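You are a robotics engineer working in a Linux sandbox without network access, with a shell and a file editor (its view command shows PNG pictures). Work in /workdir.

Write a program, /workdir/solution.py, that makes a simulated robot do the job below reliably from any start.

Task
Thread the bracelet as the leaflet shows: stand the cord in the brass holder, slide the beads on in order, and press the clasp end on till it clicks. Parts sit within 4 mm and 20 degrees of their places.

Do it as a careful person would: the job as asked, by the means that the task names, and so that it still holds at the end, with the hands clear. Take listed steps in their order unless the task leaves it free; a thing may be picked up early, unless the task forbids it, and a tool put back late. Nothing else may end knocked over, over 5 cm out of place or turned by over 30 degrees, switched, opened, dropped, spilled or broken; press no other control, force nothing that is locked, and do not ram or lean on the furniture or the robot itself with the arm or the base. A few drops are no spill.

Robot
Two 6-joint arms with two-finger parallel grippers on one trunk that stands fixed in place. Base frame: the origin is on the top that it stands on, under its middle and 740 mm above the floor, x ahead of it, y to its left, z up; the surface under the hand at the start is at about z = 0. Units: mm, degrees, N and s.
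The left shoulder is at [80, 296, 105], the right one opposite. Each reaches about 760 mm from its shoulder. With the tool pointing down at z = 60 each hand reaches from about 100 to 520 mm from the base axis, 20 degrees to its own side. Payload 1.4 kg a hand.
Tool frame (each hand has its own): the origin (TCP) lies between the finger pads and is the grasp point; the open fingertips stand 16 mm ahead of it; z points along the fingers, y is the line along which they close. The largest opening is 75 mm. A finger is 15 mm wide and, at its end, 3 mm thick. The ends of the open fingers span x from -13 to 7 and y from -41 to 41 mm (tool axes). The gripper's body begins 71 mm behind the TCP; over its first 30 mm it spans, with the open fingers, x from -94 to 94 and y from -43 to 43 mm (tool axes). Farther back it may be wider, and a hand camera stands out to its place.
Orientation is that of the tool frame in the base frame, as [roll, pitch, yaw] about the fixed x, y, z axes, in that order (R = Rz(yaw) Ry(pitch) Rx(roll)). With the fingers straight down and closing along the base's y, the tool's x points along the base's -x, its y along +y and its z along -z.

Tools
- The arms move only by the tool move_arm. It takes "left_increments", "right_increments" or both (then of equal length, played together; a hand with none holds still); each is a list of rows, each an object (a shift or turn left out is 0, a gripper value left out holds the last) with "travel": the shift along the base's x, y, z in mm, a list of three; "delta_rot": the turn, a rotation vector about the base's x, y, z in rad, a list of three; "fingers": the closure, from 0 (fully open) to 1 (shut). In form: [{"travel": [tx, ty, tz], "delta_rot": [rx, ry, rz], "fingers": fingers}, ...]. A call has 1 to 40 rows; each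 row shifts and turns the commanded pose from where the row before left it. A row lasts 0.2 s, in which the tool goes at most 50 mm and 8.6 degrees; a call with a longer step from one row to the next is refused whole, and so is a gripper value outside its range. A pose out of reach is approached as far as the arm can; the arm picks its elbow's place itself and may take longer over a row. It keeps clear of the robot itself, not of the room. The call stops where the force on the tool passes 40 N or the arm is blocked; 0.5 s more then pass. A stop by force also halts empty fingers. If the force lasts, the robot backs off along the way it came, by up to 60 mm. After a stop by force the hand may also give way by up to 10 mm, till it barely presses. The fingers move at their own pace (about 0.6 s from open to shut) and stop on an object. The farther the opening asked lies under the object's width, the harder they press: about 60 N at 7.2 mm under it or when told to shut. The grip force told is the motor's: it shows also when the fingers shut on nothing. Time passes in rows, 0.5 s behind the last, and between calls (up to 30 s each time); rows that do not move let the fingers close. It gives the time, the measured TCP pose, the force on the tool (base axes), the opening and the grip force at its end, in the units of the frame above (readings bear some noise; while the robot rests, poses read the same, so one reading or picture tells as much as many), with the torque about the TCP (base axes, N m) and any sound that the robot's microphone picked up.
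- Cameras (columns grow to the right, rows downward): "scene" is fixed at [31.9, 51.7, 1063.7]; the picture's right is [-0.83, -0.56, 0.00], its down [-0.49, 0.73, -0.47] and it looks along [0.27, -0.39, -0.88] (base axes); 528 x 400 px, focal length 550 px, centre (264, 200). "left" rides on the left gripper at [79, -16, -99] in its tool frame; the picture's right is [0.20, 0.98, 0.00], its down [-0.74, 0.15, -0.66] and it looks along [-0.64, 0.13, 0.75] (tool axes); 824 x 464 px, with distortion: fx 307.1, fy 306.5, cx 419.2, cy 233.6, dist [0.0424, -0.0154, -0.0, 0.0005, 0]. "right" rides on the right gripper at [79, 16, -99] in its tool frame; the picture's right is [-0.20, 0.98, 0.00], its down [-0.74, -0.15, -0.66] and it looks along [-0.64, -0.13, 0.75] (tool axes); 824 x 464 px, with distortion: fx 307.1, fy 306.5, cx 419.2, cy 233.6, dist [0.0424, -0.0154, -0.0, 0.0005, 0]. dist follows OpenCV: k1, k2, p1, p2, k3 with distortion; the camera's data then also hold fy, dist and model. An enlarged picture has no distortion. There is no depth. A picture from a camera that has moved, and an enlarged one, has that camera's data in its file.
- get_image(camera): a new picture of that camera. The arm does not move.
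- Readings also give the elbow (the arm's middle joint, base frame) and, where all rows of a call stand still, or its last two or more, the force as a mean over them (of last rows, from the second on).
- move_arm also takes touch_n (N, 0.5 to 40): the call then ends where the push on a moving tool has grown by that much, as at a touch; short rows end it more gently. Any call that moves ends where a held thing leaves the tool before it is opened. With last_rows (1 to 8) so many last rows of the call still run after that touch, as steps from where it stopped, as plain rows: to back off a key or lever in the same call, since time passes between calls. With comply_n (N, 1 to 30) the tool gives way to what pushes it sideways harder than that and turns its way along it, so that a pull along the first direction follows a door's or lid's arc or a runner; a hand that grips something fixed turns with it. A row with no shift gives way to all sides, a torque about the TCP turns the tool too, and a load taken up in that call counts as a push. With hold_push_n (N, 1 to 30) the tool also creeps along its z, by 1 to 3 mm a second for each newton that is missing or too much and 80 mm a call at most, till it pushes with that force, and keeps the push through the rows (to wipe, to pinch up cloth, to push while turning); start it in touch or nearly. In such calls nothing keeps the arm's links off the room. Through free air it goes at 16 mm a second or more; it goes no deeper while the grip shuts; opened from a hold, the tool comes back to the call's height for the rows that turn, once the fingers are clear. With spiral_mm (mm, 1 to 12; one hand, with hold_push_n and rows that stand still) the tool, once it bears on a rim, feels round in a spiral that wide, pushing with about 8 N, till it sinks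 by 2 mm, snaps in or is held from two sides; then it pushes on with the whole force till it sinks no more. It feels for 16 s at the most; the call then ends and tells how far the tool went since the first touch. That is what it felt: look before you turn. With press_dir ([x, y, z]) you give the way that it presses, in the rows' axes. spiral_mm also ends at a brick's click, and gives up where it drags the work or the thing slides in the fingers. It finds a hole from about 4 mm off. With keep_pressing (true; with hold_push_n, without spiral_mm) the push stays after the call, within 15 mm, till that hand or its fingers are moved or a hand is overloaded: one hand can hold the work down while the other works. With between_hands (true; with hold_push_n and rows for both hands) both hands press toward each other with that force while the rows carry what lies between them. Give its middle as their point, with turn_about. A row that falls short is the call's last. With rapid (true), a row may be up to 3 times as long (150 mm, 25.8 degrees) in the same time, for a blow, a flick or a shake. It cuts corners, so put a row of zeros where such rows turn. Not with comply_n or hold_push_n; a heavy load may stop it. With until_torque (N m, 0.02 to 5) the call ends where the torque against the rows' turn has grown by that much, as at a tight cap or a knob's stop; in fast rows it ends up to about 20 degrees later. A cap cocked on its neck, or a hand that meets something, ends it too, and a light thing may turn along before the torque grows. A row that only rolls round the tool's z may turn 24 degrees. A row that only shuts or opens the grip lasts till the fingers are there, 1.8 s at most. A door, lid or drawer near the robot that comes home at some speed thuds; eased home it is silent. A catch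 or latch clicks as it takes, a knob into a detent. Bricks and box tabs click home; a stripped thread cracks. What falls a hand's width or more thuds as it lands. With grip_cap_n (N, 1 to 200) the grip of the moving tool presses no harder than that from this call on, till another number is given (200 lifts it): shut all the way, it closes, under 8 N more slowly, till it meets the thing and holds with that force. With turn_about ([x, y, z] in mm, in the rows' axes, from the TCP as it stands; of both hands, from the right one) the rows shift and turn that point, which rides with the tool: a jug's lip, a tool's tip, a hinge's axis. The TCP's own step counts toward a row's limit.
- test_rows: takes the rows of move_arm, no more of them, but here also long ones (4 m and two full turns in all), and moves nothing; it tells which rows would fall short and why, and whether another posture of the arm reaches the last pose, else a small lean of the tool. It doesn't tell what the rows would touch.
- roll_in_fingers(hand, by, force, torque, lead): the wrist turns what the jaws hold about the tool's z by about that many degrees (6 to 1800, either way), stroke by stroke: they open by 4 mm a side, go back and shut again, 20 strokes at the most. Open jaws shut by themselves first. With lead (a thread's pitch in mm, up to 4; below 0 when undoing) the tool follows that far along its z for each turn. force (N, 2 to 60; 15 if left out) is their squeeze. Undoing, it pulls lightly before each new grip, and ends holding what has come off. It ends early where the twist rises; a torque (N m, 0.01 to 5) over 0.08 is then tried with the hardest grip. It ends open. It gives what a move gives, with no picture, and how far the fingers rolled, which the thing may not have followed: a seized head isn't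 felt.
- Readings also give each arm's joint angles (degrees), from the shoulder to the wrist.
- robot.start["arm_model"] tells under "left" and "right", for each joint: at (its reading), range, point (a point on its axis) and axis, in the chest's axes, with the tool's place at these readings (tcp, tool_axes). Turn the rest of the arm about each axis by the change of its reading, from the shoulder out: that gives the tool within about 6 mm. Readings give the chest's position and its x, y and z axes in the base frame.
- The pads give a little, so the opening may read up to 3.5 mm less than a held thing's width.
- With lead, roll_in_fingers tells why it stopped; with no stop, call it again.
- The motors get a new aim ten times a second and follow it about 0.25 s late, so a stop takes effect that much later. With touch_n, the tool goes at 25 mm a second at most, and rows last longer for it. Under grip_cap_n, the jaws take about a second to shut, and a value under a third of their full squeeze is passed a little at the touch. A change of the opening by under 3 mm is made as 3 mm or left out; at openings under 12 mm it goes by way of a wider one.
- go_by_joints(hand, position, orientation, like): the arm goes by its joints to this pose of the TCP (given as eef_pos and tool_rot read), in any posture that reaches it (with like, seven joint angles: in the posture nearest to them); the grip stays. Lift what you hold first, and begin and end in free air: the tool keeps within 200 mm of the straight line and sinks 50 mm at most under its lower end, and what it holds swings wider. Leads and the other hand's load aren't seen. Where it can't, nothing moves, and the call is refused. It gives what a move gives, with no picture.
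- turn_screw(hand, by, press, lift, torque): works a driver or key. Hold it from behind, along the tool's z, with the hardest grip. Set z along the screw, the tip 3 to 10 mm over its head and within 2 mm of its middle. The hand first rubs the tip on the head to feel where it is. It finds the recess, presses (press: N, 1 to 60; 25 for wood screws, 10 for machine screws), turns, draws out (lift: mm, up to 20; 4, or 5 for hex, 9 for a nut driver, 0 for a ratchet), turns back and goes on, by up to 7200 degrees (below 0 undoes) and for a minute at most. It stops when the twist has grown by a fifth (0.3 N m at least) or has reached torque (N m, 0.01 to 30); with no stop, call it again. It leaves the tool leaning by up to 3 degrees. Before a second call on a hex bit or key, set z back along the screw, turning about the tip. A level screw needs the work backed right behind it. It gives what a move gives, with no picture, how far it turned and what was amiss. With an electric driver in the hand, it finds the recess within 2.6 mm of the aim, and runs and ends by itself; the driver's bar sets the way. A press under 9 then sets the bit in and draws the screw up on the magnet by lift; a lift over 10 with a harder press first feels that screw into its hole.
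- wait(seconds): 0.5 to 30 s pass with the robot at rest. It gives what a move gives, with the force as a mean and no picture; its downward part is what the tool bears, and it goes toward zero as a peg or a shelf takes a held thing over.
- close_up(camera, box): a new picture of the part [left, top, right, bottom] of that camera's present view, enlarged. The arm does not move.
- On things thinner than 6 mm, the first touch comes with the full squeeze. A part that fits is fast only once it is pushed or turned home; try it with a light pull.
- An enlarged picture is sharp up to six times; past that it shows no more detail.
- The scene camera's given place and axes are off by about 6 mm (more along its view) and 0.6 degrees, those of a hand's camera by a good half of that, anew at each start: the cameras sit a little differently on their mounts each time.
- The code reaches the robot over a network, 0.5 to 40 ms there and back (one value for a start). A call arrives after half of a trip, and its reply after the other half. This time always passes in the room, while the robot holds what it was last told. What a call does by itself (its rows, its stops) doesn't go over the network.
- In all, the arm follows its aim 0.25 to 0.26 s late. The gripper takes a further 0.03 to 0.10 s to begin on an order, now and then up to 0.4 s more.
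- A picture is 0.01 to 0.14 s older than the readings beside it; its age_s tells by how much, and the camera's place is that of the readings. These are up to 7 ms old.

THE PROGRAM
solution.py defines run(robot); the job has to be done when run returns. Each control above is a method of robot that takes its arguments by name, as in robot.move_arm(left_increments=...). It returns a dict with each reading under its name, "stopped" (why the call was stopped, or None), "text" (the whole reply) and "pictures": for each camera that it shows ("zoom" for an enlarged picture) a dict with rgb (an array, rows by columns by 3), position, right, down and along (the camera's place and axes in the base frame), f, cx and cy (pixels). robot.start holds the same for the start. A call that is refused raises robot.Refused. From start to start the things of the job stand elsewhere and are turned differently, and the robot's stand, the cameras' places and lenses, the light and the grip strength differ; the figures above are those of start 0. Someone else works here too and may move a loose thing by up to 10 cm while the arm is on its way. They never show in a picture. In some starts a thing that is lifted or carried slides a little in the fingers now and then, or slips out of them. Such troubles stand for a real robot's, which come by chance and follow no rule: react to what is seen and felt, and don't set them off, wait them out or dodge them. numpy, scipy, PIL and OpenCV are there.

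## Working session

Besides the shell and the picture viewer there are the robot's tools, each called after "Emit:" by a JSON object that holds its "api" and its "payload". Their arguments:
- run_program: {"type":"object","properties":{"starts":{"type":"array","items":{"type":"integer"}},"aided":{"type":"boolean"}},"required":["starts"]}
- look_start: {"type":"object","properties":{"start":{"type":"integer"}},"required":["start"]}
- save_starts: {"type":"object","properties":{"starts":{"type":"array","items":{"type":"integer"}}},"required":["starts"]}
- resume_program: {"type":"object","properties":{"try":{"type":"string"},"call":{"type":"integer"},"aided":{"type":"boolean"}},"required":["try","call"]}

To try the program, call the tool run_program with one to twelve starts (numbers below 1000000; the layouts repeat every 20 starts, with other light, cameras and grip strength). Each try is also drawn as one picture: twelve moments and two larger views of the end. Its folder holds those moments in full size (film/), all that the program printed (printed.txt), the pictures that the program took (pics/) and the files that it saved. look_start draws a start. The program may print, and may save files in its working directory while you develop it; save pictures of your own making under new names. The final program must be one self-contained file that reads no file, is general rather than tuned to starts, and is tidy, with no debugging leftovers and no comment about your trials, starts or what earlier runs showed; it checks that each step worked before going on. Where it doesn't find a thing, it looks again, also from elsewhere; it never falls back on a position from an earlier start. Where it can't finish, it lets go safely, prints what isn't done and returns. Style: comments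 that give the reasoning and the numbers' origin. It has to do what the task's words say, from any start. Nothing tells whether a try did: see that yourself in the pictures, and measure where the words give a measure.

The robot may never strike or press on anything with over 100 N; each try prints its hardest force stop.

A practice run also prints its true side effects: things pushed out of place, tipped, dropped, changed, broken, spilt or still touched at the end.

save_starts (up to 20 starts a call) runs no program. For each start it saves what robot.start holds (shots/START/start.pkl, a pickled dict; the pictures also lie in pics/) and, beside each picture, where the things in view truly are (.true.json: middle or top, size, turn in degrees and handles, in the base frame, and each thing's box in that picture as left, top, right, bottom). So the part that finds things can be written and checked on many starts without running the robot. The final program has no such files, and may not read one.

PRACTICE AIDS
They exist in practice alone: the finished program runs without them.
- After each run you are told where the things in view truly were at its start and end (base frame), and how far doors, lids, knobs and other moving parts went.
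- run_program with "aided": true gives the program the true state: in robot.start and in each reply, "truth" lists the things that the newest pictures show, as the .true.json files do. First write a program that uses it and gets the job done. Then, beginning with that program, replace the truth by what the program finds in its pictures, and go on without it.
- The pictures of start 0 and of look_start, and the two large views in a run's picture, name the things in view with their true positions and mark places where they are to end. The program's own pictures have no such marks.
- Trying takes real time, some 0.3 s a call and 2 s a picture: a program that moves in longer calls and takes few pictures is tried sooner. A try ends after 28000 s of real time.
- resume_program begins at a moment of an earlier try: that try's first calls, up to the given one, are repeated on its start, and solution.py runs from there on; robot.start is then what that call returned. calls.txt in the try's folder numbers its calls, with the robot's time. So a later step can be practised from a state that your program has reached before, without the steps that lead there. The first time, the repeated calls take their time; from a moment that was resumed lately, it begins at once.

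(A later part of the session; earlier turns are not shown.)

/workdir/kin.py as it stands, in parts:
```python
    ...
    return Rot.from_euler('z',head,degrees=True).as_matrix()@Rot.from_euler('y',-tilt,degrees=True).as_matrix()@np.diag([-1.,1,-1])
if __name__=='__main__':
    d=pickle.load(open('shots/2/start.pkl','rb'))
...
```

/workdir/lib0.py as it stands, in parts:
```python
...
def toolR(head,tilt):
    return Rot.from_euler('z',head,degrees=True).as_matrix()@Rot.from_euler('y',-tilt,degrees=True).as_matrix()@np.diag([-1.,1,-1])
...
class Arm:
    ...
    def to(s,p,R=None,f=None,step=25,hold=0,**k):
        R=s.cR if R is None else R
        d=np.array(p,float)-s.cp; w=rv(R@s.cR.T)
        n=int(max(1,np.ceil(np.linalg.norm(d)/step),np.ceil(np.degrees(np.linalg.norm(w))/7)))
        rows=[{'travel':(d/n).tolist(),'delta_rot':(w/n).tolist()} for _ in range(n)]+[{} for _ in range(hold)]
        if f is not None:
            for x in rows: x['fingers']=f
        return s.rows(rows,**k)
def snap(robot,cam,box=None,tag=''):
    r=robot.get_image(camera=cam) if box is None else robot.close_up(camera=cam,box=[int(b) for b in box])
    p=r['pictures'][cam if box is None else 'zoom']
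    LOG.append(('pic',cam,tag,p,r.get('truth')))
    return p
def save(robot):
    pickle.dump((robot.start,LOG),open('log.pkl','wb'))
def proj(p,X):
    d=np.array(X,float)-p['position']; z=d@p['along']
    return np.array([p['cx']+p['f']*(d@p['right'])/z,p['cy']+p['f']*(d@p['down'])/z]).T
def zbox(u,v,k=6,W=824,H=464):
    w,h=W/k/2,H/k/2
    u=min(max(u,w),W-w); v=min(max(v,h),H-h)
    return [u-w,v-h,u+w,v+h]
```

```bash
cd /workdir; head -42 runs/003_start4/printed.txt | cut -c1-150; cat > mont.py <<'EOF'
import sys,cv2,numpy as np,glob
def mont(ims,cols,out='my/a.png',scale=1,labels=None):
    ims=[cv2.resize(i,None,fx=scale,fy=scale,interpolation=cv2.INTER_AREA if scale<1 else cv2.INTER_CUBIC) if scale!=1 else i.copy() for i in ims]
    H=max(i.shape[0] for i in ims); W=max(i.shape[1] for i in ims)
    rows=(len(ims)+cols-1)//cols
    A=np.zeros((rows*H,cols*W,3),np.uint8)
    for k,i in enumerate(ims):
        if labels: cv2.putText(i,str(labels[k]),(4,16),0,0.5,(0,255,255),1)
        A[k//cols*H:k//cols*H+i.shape[0],k%cols*W:k%cols*W+i.shape[1]]=i
    cv2.imwrite(out,A)
if __name__=='__main__':
    run=sys.argv[1]; cols=int(sys.argv[2]); sc=float(sys.argv[3])
    fs=sorted(f for f in glob.glob(f'runs/{run}*/pics/*.png') if '/000_' not in f)
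    if len(sys.argv)>4: fs=[fs[i] for i in eval(sys.argv[4])]
    print(len(fs))
    mont([cv2.imread(f) for f in fs],cols,scale=sc,labels=[f.split('/')[-1][:-4] for f in fs])
EOF
python3 mont.py 003 2 1
```

```text
r t 0.9 cmd [ 396.8 -296.7  113.9] err [0.  0.2 0. ] [ 0.  -0.   0.1] F [0.1 0.1 0. ] w 75.0 q [ 0.4 25.8 75.6 80.1 89.7  0.4] {}
r t 1.9 cmd [ 396.8 -296.7  113.9] err [0.  0.2 0. ] [ 0.  -0.   0.1] F [-0.6  0.1 -0.3] w 75.0 q [ 0.4 25.8 75.6 80.1 89.7  0.4] {}
r t 2.8 cmd [ 396.8 -296.7  113.9] err [0.  0.2 0. ] [ 0.  -0.   0.1] F [ 0.  -0.1 -0.4] w 75.0 q [ 0.4 25.8 75.6 80.1 89.7  0.4] {}
r t 4.3 cmd [ 380. -290.  120.] err [-0.2 -1.3  0.1] [-0.   0.2  0.3] F [ 1.5 -0.6  0.5] w 75.0 q [  1.8  -7.2 114.8  42.6  90.7   1.3] {}
r t 5.2 cmd [ 380. -290.  120.] err [-0.3 -1.   0. ] [-0.   0.2  0.3] F [ 0.1 -1.1  0.2] w 75.0 q [  1.8  -7.2 114.8  42.7  90.7   1.3] {}
r t 6.1 cmd [ 380. -290.  120.] err [-0.3 -0.9  0. ] [-0.   0.2  0.3] F [-0.2 -0.9  0. ] w 75.0 q [  1.8  -7.2 114.8  42.7  90.7   1.3] {}
r t 6.8 cmd [ 381. -290.  120.] err [-1.3 -0.9  0. ] [-0.   0.2  0.3] F [0.3 0.  1.2] w 75.0 q [  1.8  -7.2 114.8  42.7  90.7   1.3] {}
r t 7.5 cmd [ 382. -290.  120.] err [-2.2 -1.4  0. ] [-0.   0.2  0.2] F [-0.1  0.1  0.5] w 75.0 q [  1.7  -7.2 114.8  42.7  90.7   1.3] {}
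r t 8.2 cmd [ 383. -290.  120.] err [-1.5 -0.7  0.1] [-0.   0.2  0.3] F [ 1.9 -0.1 -0.1] w 75.0 q [  1.9  -6.8 114.4  42.7  90.8   1.4] {}
r t 8.9 cmd [ 384. -290.  120.] err [-2.6 -0.9 -0.7] [-0.   0.3  0.3] F [-0.5 -0.4  0.8] w 75.0 q [  1.8  -6.7 114.4  42.6  90.7   1.3] {}
r t 9.7 cmd [ 385. -290.  120.] err [-2.  -0.8 -0.1] [-0.   0.2  0.3] F [-1.  -0.5 -1.2] w 75.0 q [  1.8  -6.4 114.1  42.6  90.7   1.3] {}
r t 10.4 cmd [ 386. -290.  120.] err [-2.2 -0.5 -0.1] [-0.   0.2  0.3] F [-2.5  0.1 -2.3] w 75.0 q [  1.9  -6.3 114.   42.6  90.8   1.3] {}
r t 11.1 cmd [ 385. -290.  120.] err [-1.5 -1.6 -0.1] [-0.   0.2  0.2] F [2.5 0.5 0.5] w 75.0 q [  1.7  -6.4 114.   42.5  90.7   1.3] {}
r t 11.8 cmd [ 384. -290.  120.] err [-0.3 -1.  -0.1] [-0.   0.2  0.3] F [ 0.5  0.1 -0.2] w 75.0 q [  1.8  -6.3 114.   42.5  90.7   1.3] {}
r t 12.5 cmd [ 383. -290.  120.] err [ 0.4 -0.5 -0.2] [-0.   0.2  0.3] F [1.2 0.2 0.6] w 75.0 q [  1.9  -6.4 114.1  42.5  90.8   1.4] {}
r t 13.2 cmd [ 382. -290.  120.] err [ 0.  -0.8 -0.6] [-0.   0.2  0.3] F [ 0.3 -0.2  0.1] w 75.0 q [  1.8  -6.7 114.4  42.5  90.7   1.4] {}
r t 13.9 cmd [ 381. -290.  120.] err [ 1.  -0.8 -0.6] [-0.   0.2  0.3] F [ 1.1 -0.5 -0.1] w 75.0 q [  1.8  -6.7 114.4  42.5  90.7   1.4] {}
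r t 14.6 cmd [ 380. -290.  120.] err [ 0.5 -0.7 -0.4] [-0.   0.2  0.3] F [ 1.  -0.9  0.9] w 75.0 q [  1.9  -7.  114.7  42.5  90.8   1.4] {}
r t 15.3 cmd [ 379. -290.  120.] err [ 1.4 -0.9 -0.2] [0.09 0.2  0.35] F [0.6 1.  0.3] w 75.0 q [  1.8  -7.1 114.7  42.6  90.7   1.4] {}
r t 16.1 cmd [ 378. -290.  120.] err [ 1.4 -0.7 -0.3] [-0.   0.1  0.3] F [ 1.7 -0.4  0.6] w 75.0 q [  1.9  -7.4 114.9  42.5  90.8   1.4] {}
r t 16.8 cmd [ 379. -290.  120.] err [ 0.3 -0.1 -0.3] [0.09 0.1  0.35] F [ 0.2 -0.3  0.5] w 75.0 q [  2.   -7.3 114.9  42.5  90.8   1.5] {}
r t 17.5 cmd [ 380. -290.  120.] err [-0.6 -0.2 -0.3] [0.09 0.1  0.35] F [ 0.  -0.7  0. ] w 75.0 q [  2.   -7.3 114.9  42.5  90.8   1.5] {}
r t 18.2 cmd [ 380. -289.  120.] err [-0.7 -0.7 -0.3] [0.09 0.1  0.35] F [ 0.3  0.2 -0.4] w 75.0 q [  2.1  -7.3 114.9  42.5  90.8   1.5] {}
r t 18.9 cmd [ 380. -288.  120.] err [-0.4 -1.2  0.1] [0.09 0.1  0.35] F [-0.6 -0.4 -0.2] w 75.0 q [  2.1  -7.3 114.8  42.6  90.8   1.5] {}
r t 19.6 cmd [ 380. -287.  120.] err [-0.3 -0.3  0. ] [0.09 0.1  0.45] F [ 0.5 -0.1  0.9] w 75.0 q [  2.5  -7.3 114.9  42.6  90.9   1.8] {}
r t 20.3 cmd [ 380. -286.  120.] err [-0.6 -0.2 -0.2] [0.09 0.1  0.45] F [ 1.2 -0.4  0.5] w 75.0 q [  2.7  -7.3 114.9  42.6  91.    2. ] {}
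r t 21.0 cmd [ 380. -285.  120.] err [-0.6 -0.3  0. ] [0.09 0.1  0.45] F [-0.2  0.8  0.6] w 75.0 q [  2.9  -7.3 114.9  42.6  91.1   2.2] {}
r t 21.8 cmd [ 380. -284.  120.] err [-0.4 -0.4 -0.2] [0.09 0.1  0.45] F [-0.4  0.2  0.9] w 75.0 q [  3.1  -7.3 114.9  42.6  91.2   2.3] {}
r t 22.5 cmd [ 380. -285.  120.] err [-0.5 -0.4 -0.4] [0.17 0.1  0.4 ] F [ 0.1 -0.3  0.6] w 75.0 q [  2.9  -7.3 114.9  42.5  91.1   2.3] {}
r t 23.2 cmd [ 380. -286.  120.] err [-0.6 -0.1 -0.3] [0.17 0.1  0.3 ] F [-0.2 -0.7 -0.6] w 75.0 q [  2.8  -7.3 114.9  42.5  91.1   2.2] {}
r t 23.9 cmd [ 380. -287.  120.] err [-0.6  0.8 -0.3] [0.09 0.1  0.25] F [0.7 0.3 0.2] w 75.0 q [  2.8  -7.3 114.9  42.5  91.1   2.2] {}
r t 24.6 cmd [ 380. -288.  120.] err [-0.4  0.1 -0.4] [-0.   0.1  0.2] F [2.  0.4 1.1] w 75.0 q [  2.4  -7.3 114.9  42.5  91.1   1.9] {}
r t 25.3 cmd [ 380. -289.  120.] err [-0.4 -0.2 -0.5] [-0.   0.1  0.2] F [-1.   0.  -0.6] w 75.0 q [  2.3  -7.3 114.9  42.5  91.1   1.8] {}
r t 26.0 cmd [ 380. -290.  120.] err [-0.1  0.  -0.4] [-0.09  0.1   0.15] F [-0.6  0.6  0. ] w 75.0 q [  2.1  -7.3 114.9  42.5  91.    1.7] {}
r t 26.7 cmd [ 380. -291.  120.] err [-0.2  0.2 -0.4] [-0.09  0.1   0.15] F [-1.2  0.  -1.2] w 75.0 q [  1.9  -7.3 114.9  42.5  91.    1.5] {}
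r t 27.4 cmd [ 380. -292.  120.] err [-0.3  0.1 -0.5] [-0.09  0.1   0.05] F [-0.7  0.5  0. ] w 75.0 q [  1.8  -7.3 114.9  42.5  90.9   1.4] {}
r t 28.2 cmd [ 380. -291.  120.] err [-0.4 -0.2 -0.5] [-0.09  0.1   0.15] F [-0.5 -0.2 -0.3] w 75.0 q [  1.9  -7.3 114.9  42.5  91.    1.5] {}
r t 28.9 cmd [ 380. -290.  120.] err [-0.4 -1.2 -0.5] [-0.09  0.1   0.15] F [-0.6 -0.7  0. ] w 75.0 q [  1.9  -7.3 114.9  42.5  91.    1.5] {}
r t 29.6 cmd [ 380. -290.  121.] err [-0.6 -0.9 -1.4] [-0.09  0.1   0.15] F [-0.5 -0.1  0.8] w 75.0 q [  2.   -7.3 114.9  42.5  91.    1.5] {}
r t 30.3 cmd [ 380. -290.  122.] err [-0.8 -1.  -2. ] [-0.09  0.2   0.15] F [-0.5 -0.5 -1.2] w 75.0 q [  1.9  -7.3 114.8  42.7  91.    1.5] {}
r t 31.0 cmd [ 380. -290.  123.] err [-0.7 -0.3 -1.7] [-0.09  0.2   0.15] F [-0.9 -0.2 -0.8] w 75.0 q [  2.   -7.3 114.5  43.   91.    1.6] {}
r t 31.7 cmd [ 380. -290.  124.] err [-0.5 -0.7 -1.5] [-0.09  0.2   0.15] F [ 0.7 -0.3 -0.4] w 75.0 q [  2.   -7.3 114.2  43.3  91.    1.6] {}
7
```

View /workdir/my/a.png

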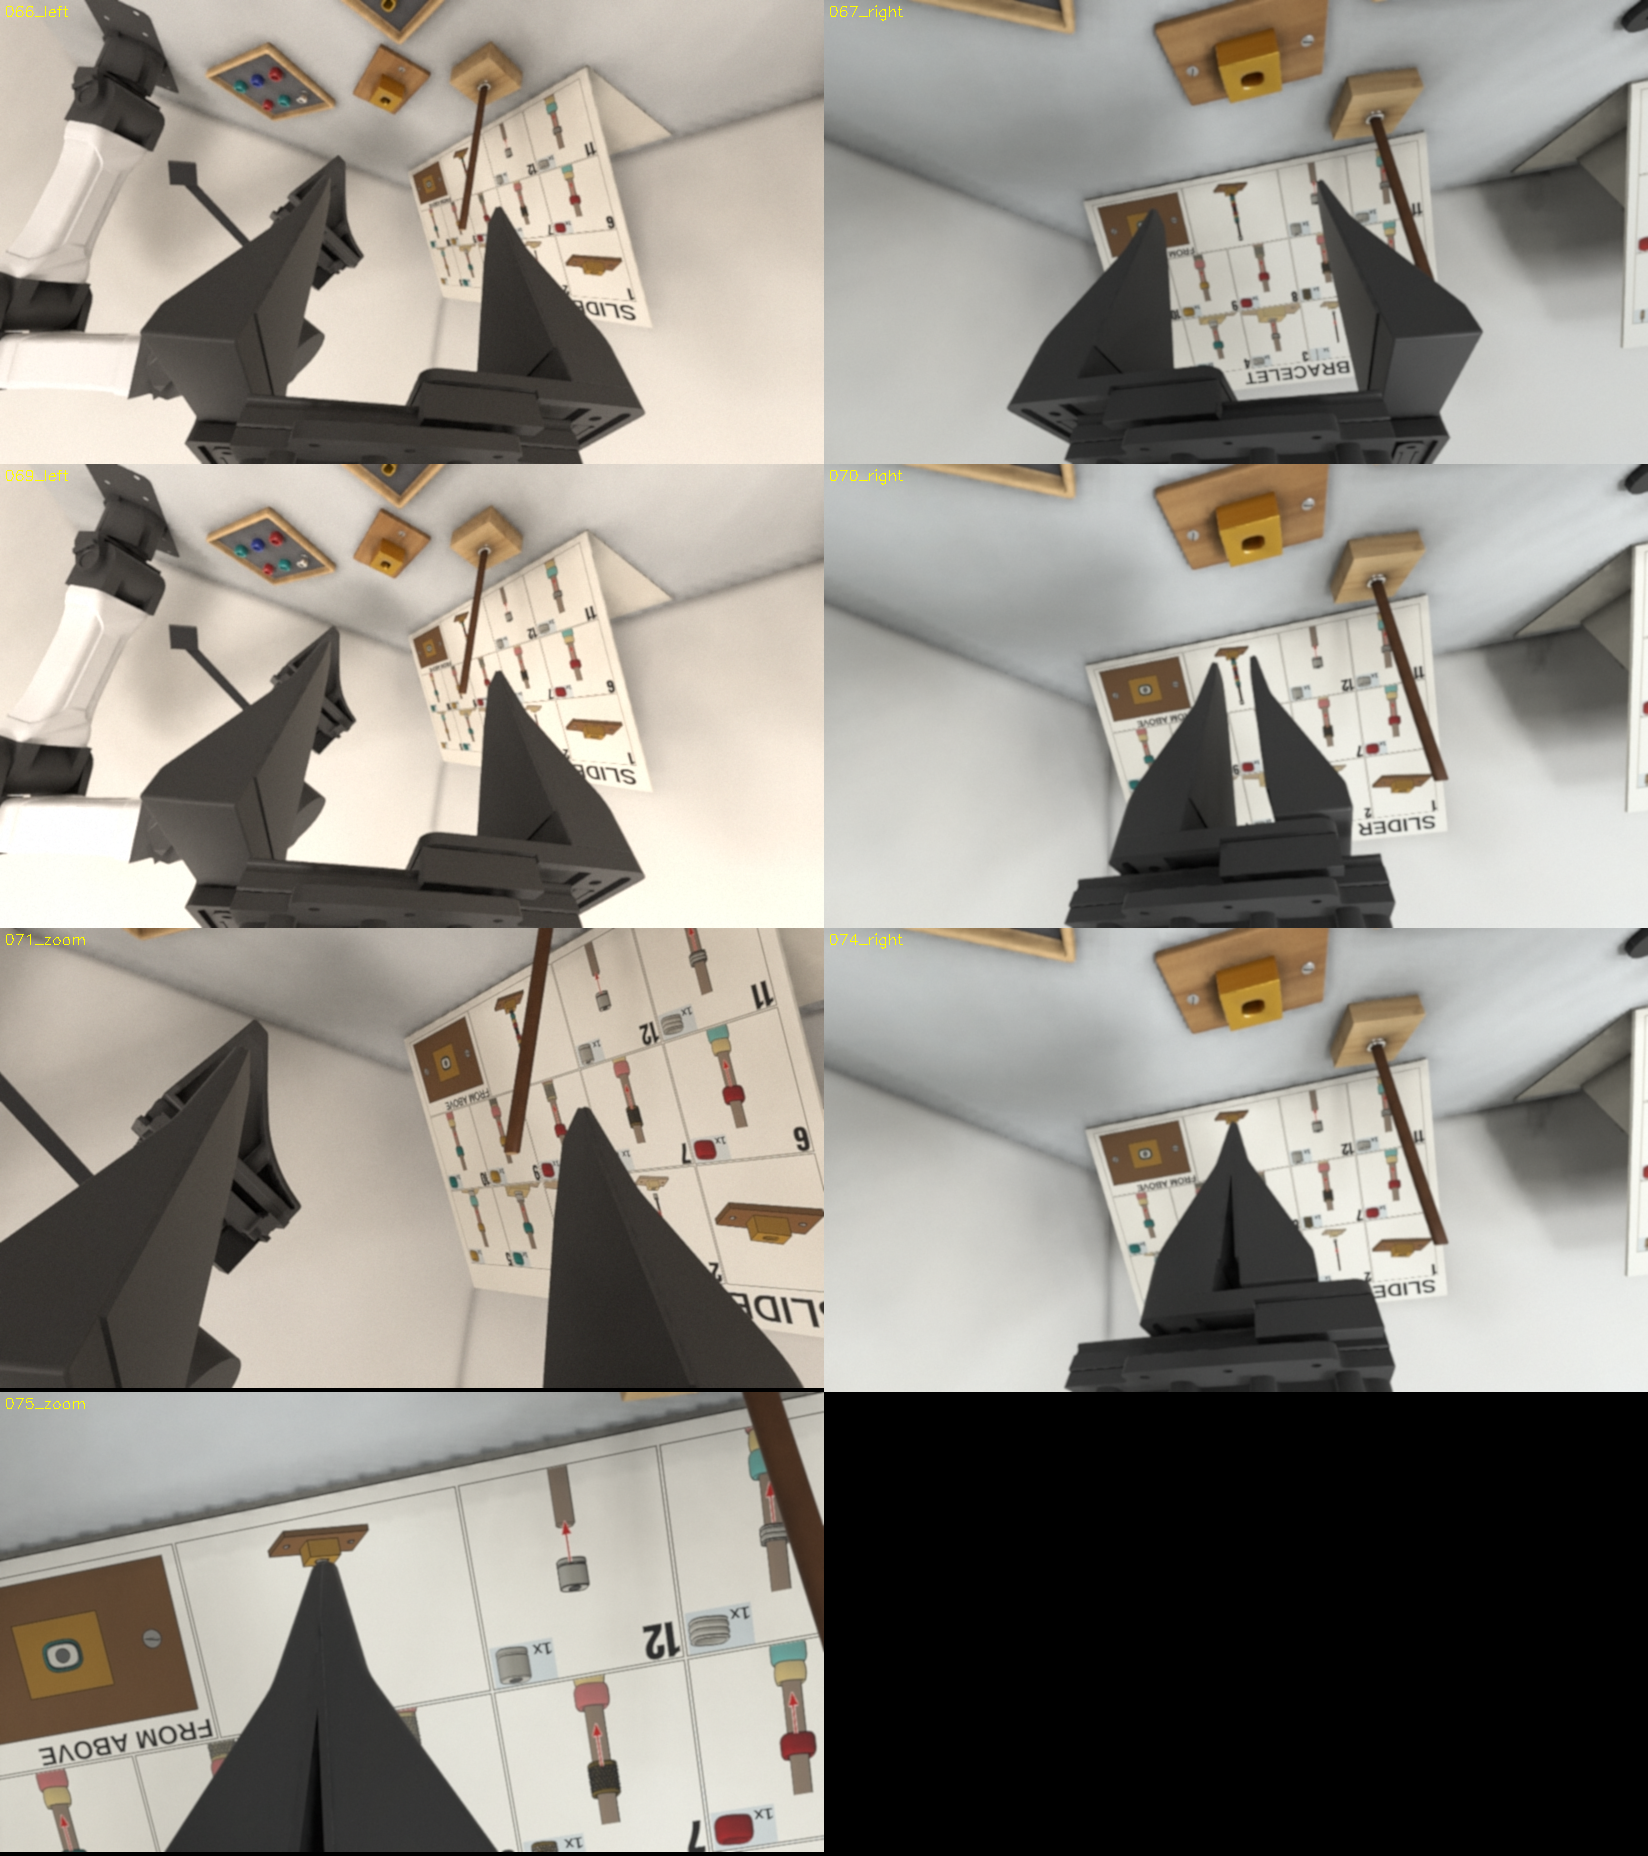

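```bash
cd /workdir; cat > exp.py <<'EOF'
def run(robot):
    R=Arm(robot,'right'); L=Arm(robot,'left')
    T={}
    for t in robot.start['truth']: T.setdefault(t['name'],[]).append(t)
    R.to([300,-150,100],toolR(0,0),f=0.8)
    L.to([330,250,280],toolR(0,35),f=1)
    L.to([330,200,270],toolR(-85,40))
    p=snap(robot,'left'); snap(robot,'left',zbox(*proj(p,[280,-150,160]),2.5)); snap(robot,'left',zbox(*proj(p,[300,-150,120]),6))
    R.to([300,-150,100],toolR(80,0),f=0.8)
    p=snap(robot,'left'); snap(robot,'left',zbox(*proj(p,[300,-150,160]),2.5)); snap(robot,'left',zbox(*proj(p,[300,-150,120]),6))
    L.to([330,250,280],toolR(0,35),f=1)
    # parts
    for c in ([238,-236,11],[310,62,11]):
        R.to([c[0]+30,c[1],110],toolR(0,0),f=0)
        p=snap(robot,'right')
        R.to([c[0]+70,c[1],60],toolR(0,-15),f=0)
        p=snap(robot,'right')
        for n,ts in T.items():
            for t in ts:
                if np.linalg.norm(np.array(t['centre'])-c)<70 and t['size'][0]<20:
                    snap(robot,'right',zbox(*proj(p,t['centre']),6),tag=t)
        R.to([c[0]+30,c[1],110],toolR(0,0),f=0)
    save(robot)
EOF
cat lib0.py exp.py > solution.py
```

```text
(no output)
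```

Emit:
{"api": "run_program", "payload": {"starts": [4], "aided": true}}

```text
start 4: the program ran to its end; ended at 23 s after 31 calls; force stops 0; side effects: none; picture: runs/004_start4/film.png
truly, at the start (base frame, mm): silver ribbed spacer middle [340.0, 104.0, 9.0], turned -89.0 degrees; teal ceramic bead middle [196.0, -262.0, 11.0], turned -132.0 degrees; gold barrel bead middle [295.0, 111.0, 10.0], turned -118.0 degrees; red ceramic bead middle [235.0, -285.0, 11.0], turned -103.0 degrees; crystal barrel middle [282.0, 24.0, 14.0], turned -85.0 degrees; red ceramic bead middle [241.0, -186.0, 11.0], turned -124.0 degrees; gold barrel bead middle [328.0, 17.0, 10.0], turned -97.0 degrees; teal ceramic bead middle [258.0, -247.0, 11.0], turned -140.0 degrees; silver ribbed spacer middle [289.0, 67.0, 9.0], turned -81.0 degrees; brown bracelet cord middle [462.0, 2.0, 104.0], turned -100.0 degrees; silver clasp end middle [281.0, -210.0, 12.0], turned -121.0 degrees; oak spacer tube middle [425.0, 275.0, 60.0], turned -90.0 degrees; spring comb middle [367.0, 275.0, 60.0], turned -90.0 degrees; warp roller middle [309.0, 275.0, 72.0], turned -90.0 degrees; oak parts rack middle [367.0, 275.0, 18.0], turned -90.0 degrees; red roller knob middle [367.0, 202.0, 10.0], turned -90.0 degrees
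truly, at the end (base frame, mm): silver ribbed spacer middle [340.0, 104.0, 9.0], turned -89.0 degrees; teal ceramic bead middle [196.0, -262.0, 11.0], turned -132.0 degrees; gold barrel bead middle [295.0, 111.0, 10.0], turned -118.0 degrees; red ceramic bead middle [235.0, -285.0, 11.0], turned -103.0 degrees; crystal barrel middle [282.0, 24.0, 14.0], turned -85.0 degrees; red ceramic bead middle [241.0, -186.0, 11.0], turned -124.0 degrees; gold barrel bead middle [328.0, 17.0, 10.0], turned -97.0 degrees; teal ceramic bead middle [258.0, -247.0, 11.0], turned -140.0 degrees; silver ribbed spacer middle [289.0, 67.0, 9.0], turned -81.0 degrees; brown bracelet cord middle [462.0, 2.0, 104.0], turned -100.0 degrees; silver clasp end middle [281.0, -210.0, 12.0], turned -121.0 degrees; copper barrel bead middle [334.0, 61.0, 10.0], turned -93.0 degrees; cast bead tray middle [311.0, 64.0, 7.0], turned -98.0 degrees; warp roller middle [309.0, 275.0, 72.0], turned -90.0 degrees; spring comb middle [367.0, 275.0, 60.0], turned -90.0 degrees; beech cord block middle [462.0, 2.0, 11.0], turned -100.0 degrees
r t 2.2 cmd [ 300. -150.  100.] err [-0.4 -1.7 -0.6] [ 0.3  0.2 -0. ] F [1.8 1.3 0.4] w 15.3 q [27.4 10.8 98.6 70.7 89.7 27.5] {}
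l t 4.3 cmd [330. 250. 280.] err [ 0.2  0.5 -1.2] [-0.16  0.6  -0.01] F [-0.7  0.  -1. ] w 0.0 q [ 13.  -11.7  82.1  75.9  97.2  10.9] {}
l t 7.2 cmd [330. 200. 270.] err [ 1.8  8.2 -0.3] [ 0.62 -0.5  14.41] F [-1.   0.4 -0.5] w 0.0 q [  5.7  -3.4  76.9  86.7  55.  -58.9] {'left hand out of reach, approached as far as the arm can': 'row 12 (row 12: joint 4 at its end (1 is at the shoulder); short by 2.0 mm and 5.0 degrees)'}
r t 10.1 cmd [ 300. -150.  100.] err [ 0.3 -0.6  0.7] [-0.06  0.21 -0.2 ] F [2.8 1.7 1.3] w 15.3 q [ 37.8   9.6  99.7  70.9  89.9 -42. ] {}
l t 13.3 cmd [330. 250. 280.] err [ 0.8  6.3 -1.3] [ 0.77  0.49 13.57] F [-0.1  1.9 -3.3] w 0.0 q [ 15.5  -9.9  80.3  78.8 106.6  24.2] {}
r t 16.2 cmd [ 268. -236.  110.] err [ 1.5 -0.5  0.2] [-0.1  0.2  0.2] F [-1.4  0.2 -0.5] w 75.0 q [ 14.2  -2.1 110.1  72.2  90.1  14. ] {}
r t 17.3 cmd [ 308. -236.   60.] err [-1.8 -1.7  1.3] [-0.1  -0.2   0.13] F [-2.7  0.1 -0.5] w 75.0 q [10.7 20.7 99.1 74.8 87.4 10.3] {}
r t 18.5 cmd [ 268. -236.  110.] err [ 0.2 -1.6 -0.3] [0.2 0.  0.1] F [2.8 0.2 0.6] w 75.0 q [ 13.8  -2.5 110.6  71.9  89.8  13.7] {}
r t 21.4 cmd [340.  62. 110.] err [-11.9 -39.7  -0.1] [0.6 0.2 0.2] F [-1.3 -1.2 -1.4] w 75.0 q [45.7 43.3 48.3 88.1 89.4 45.6] {'right hand out of reach, approached as far as the arm can': 'row 12 (row 12: joint 4 at its end (1 is at the shoulder); short by 17.0 mm and 0.0 degrees)'}
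r t 22.1 cmd [380.  62.  60.] err [-49.2 -39.9  45.8] [  0.79 -14.3   -0.11] F [1.1 1.7 1.2] w 75.0 q [45.3 43.9 48.5 87.6 89.  45.2] {'right hand out of reach, approached as far as the arm can': 'row 1 (row 1: joint 4 at its end (1 is at the shoulder); short by 16.0 mm and 4.0 degrees)'}
r t 23.3 cmd [340.  62. 110.] err [-47.7 -42.1  42. ] [  0.53 -13.6    0.36] F [0.  0.3 0.6] w 75.0 q [ 53.5  26.9  63.9  80.6 100.5  52.3] {}
```

```bash
cd /workdir; python3 mont.py 004 2 0.9 "[1,2,4,5]"; cp my/a.png my/b.png; python3 mont.py 004 3 0.6 "range(6,21)"
```

```text
4Traceback (most recent call last):
  File "/workdir/mont.py", line 14, in <module>
    if len(sys.argv)>4: fs=[fs[i] for i in eval(sys.argv[4])]
                            ~~^^^
IndexError: list index out of range
```

View /workdir/my/b.png

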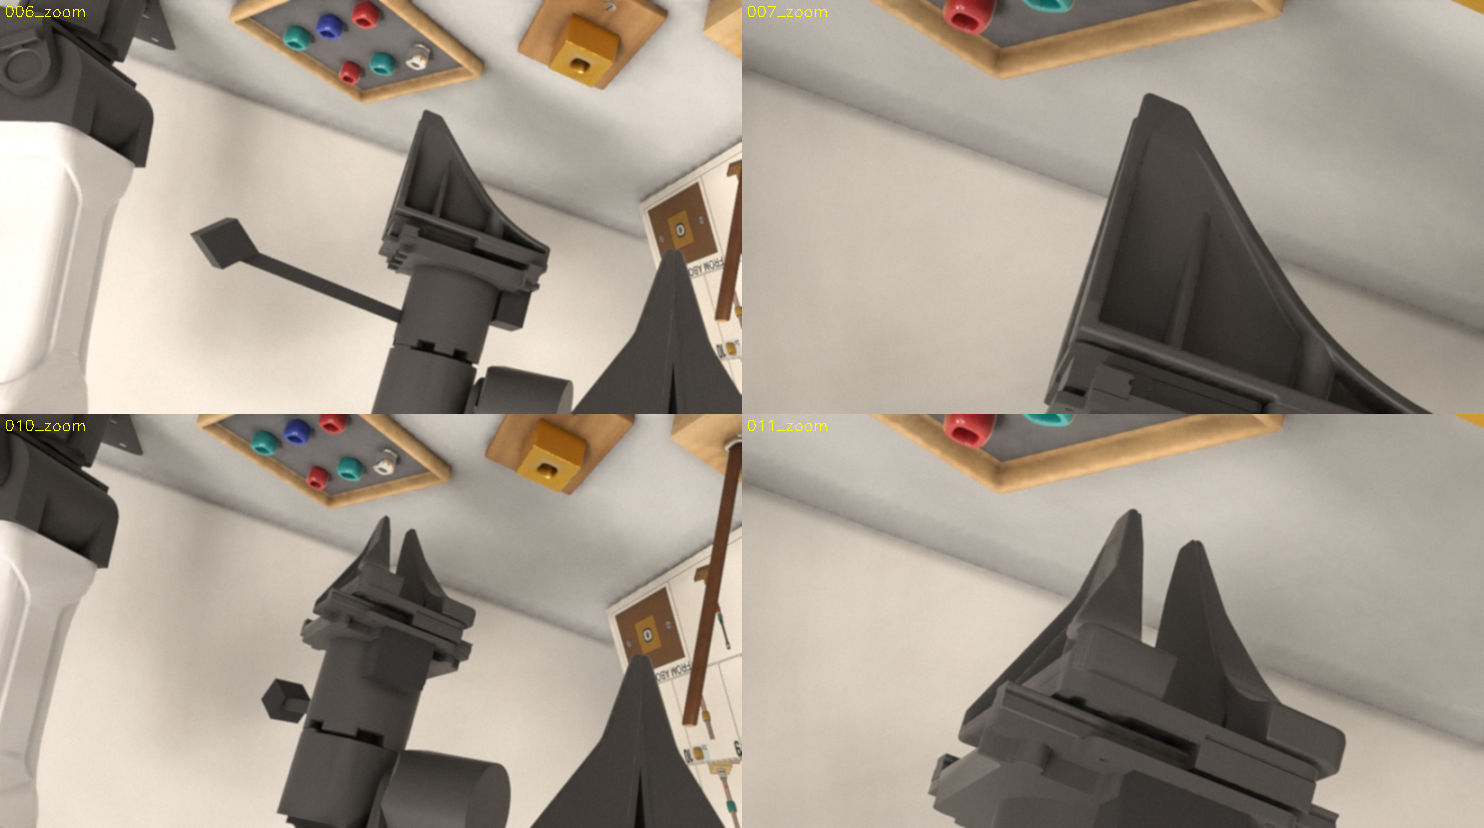

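View /workdir/my/a.png

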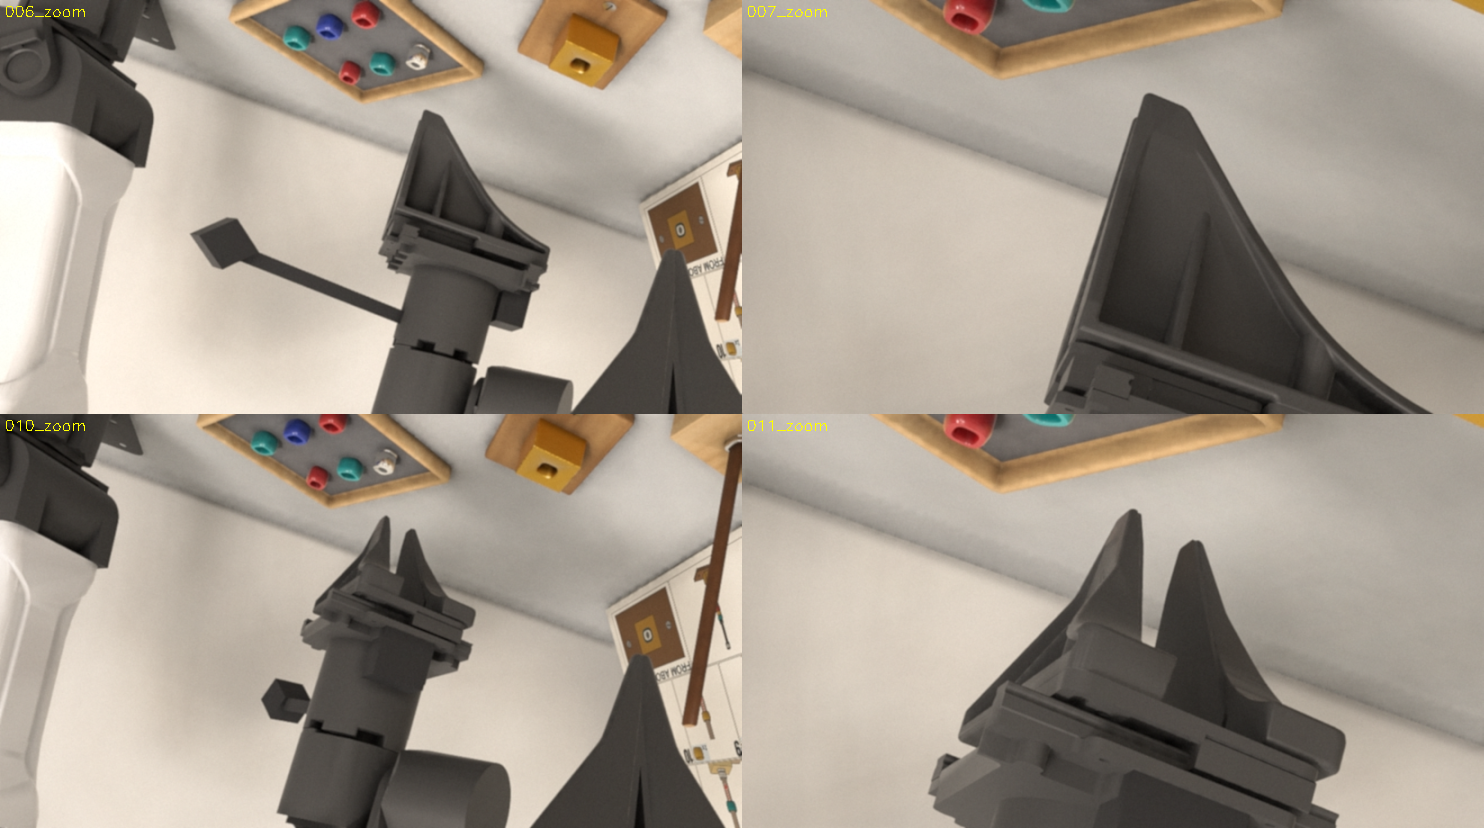

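```bash
cd /workdir; python3 mont.py 004 4 0.5 "range(6,19)"
```

```text
13
```

View /workdir/my/a.png

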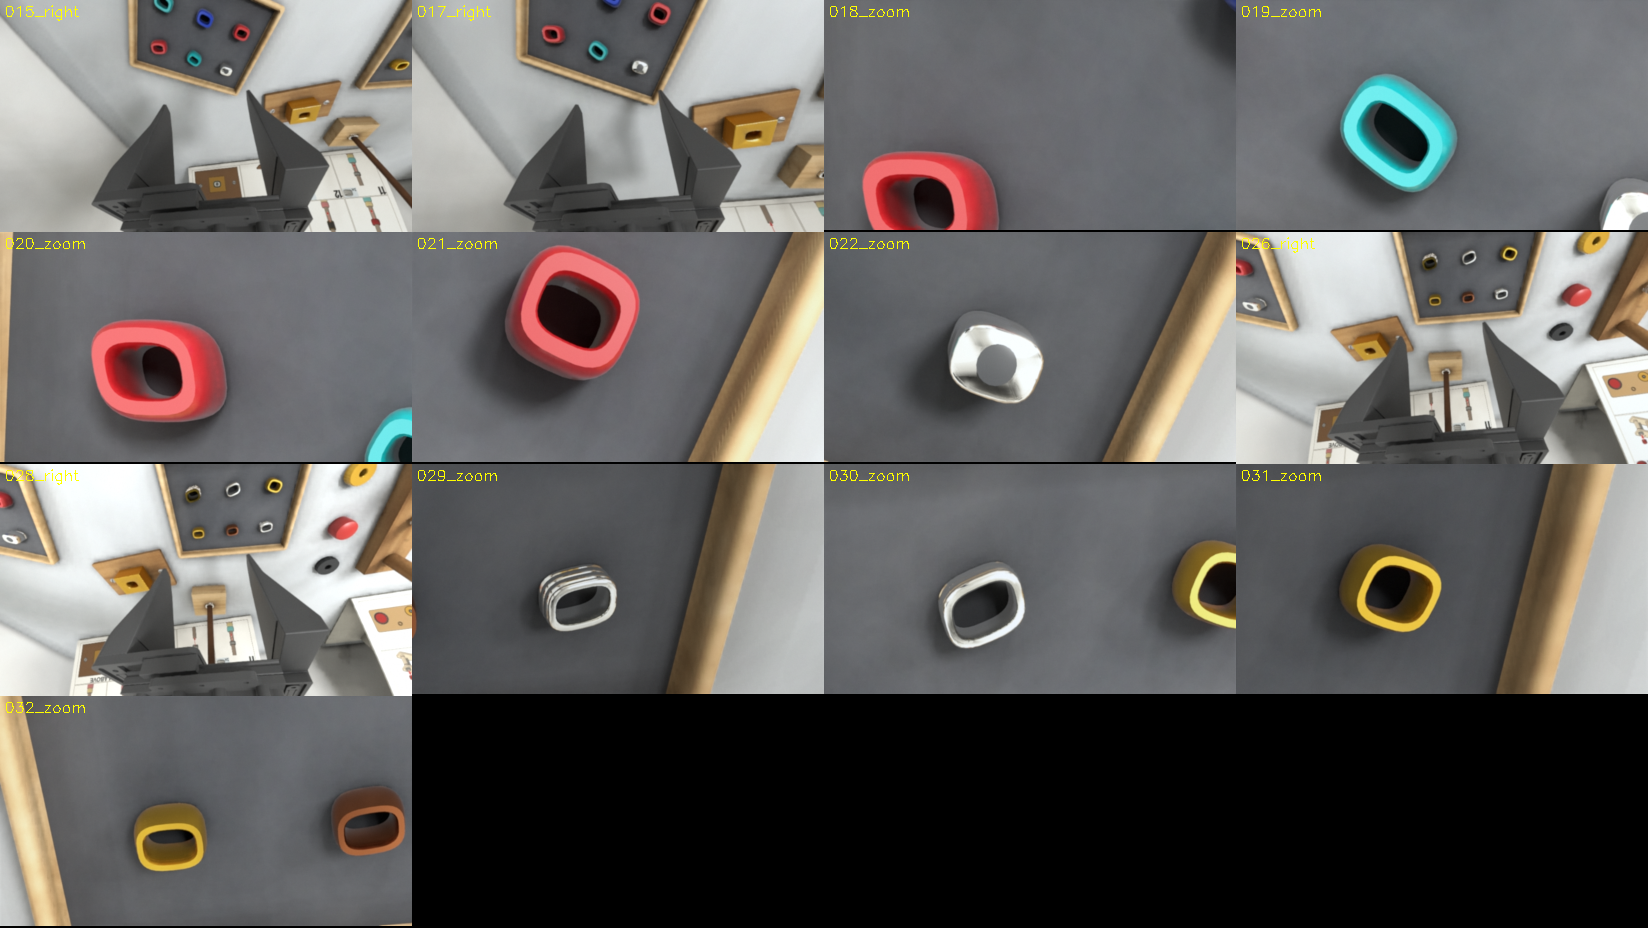

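```bash
cd /workdir; cat > lay.py <<'EOF'
import json,glob,numpy as np,pickle,cv2
def things(s):
    T={}
    for f in glob.glob(f'shots/{s}/pics/*.true.json'):
        for t in json.load(open(f))['things']:
            T[(t['name'],tuple(t['centre']))]=t
    return list(T.values())
if __name__=='__main__':
    names={}
    for s in range(20):
        for t in things(s): names.setdefault(t['name'],set()).add(tuple(t['size']))
    print(names)
    for s in range(20):
        d=pickle.load(open(f'shots/{s}/start.pkl','rb')); p=d['pictures']['scene']
        xs=np.arange(700,50,-1.);ys=np.arange(250,-600,-1.)
        X,Y=np.meshgrid(xs,ys,indexing='ij')
        P=np.stack([X,Y,np.full_like(X,8)],-1)-p['position']
        z=P@p['along']; u=p['cx']+p['f']*(P@p['right'])/z; v=p['cy']+p['f']*(P@p['down'])/z
        o=cv2.remap(p['rgb'][:,:,::-1],(u-.5).astype('f4'),(v-.5).astype('f4'),cv2.INTER_CUBIC)
        for x in range(100,700,100): cv2.line(o,(0,700-x),(850,700-x),(255,255,0),1)
        for y in range(-500,300,100): cv2.line(o,(250-y,0),(250-y,650),(255,255,0) if y else (0,0,255),1)
        cv2.imwrite(f'my/o{s}.png',o)
    from mont import mont
    mont([cv2.imread(f'my/o{s}.png')[100:600,50:] for s in range(20)],4,scale=0.55,labels=range(20))
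EOF
python3 lay.py
```

```text
{'silver ribbed spacer': {(15.0, 11.0, 9.0)}, 'teal ceramic bead': {(18.0, 14.0, 13.0)}, 'gold barrel bead': {(16.0, 12.0, 11.0)}, 'red ceramic bead': {(18.0, 14.0, 13.0)}, 'crystal barrel': {(15.0, 11.0, 20.0)}, 'brown bracelet cord': {(15.0, 11.0, 195.0)}, 'silver clasp end': {(15.0, 11.0, 16.0)}, 'plain loom side': {(260.0, 56.0, 12.0)}, 'bolted loom side': {(260.0, 56.0, 122.0)}, 'blue ceramic bead': {(18.0, 14.0, 13.0)}, 'ceramic bead tray': {(156.0, 118.0, 14.0)}, 'spring comb': {(14.0, 14.0, 101.0)}, 'oak spacer tube': {(18.0, 18.0, 80.0)}, 'warp roller': {(24.0, 24.0, 125.0)}, 'oak parts rack': {(46.0, 170.0, 36.0)}, 'red roller knob': {(26.0, 26.0, 20.0)}, 'black ratchet disc': {(32.0, 32.0, 9.0)}, 'bracelet leaflet': {(420.0, 193.0, 265.0)}, 'loom leaflet': {(420.0, 193.0, 265.0)}, 'brass thumb nut': {(25.0, 25.0, 11.0)}, 'beech cord block': {(60.0, 60.0, 22.0)}}
```

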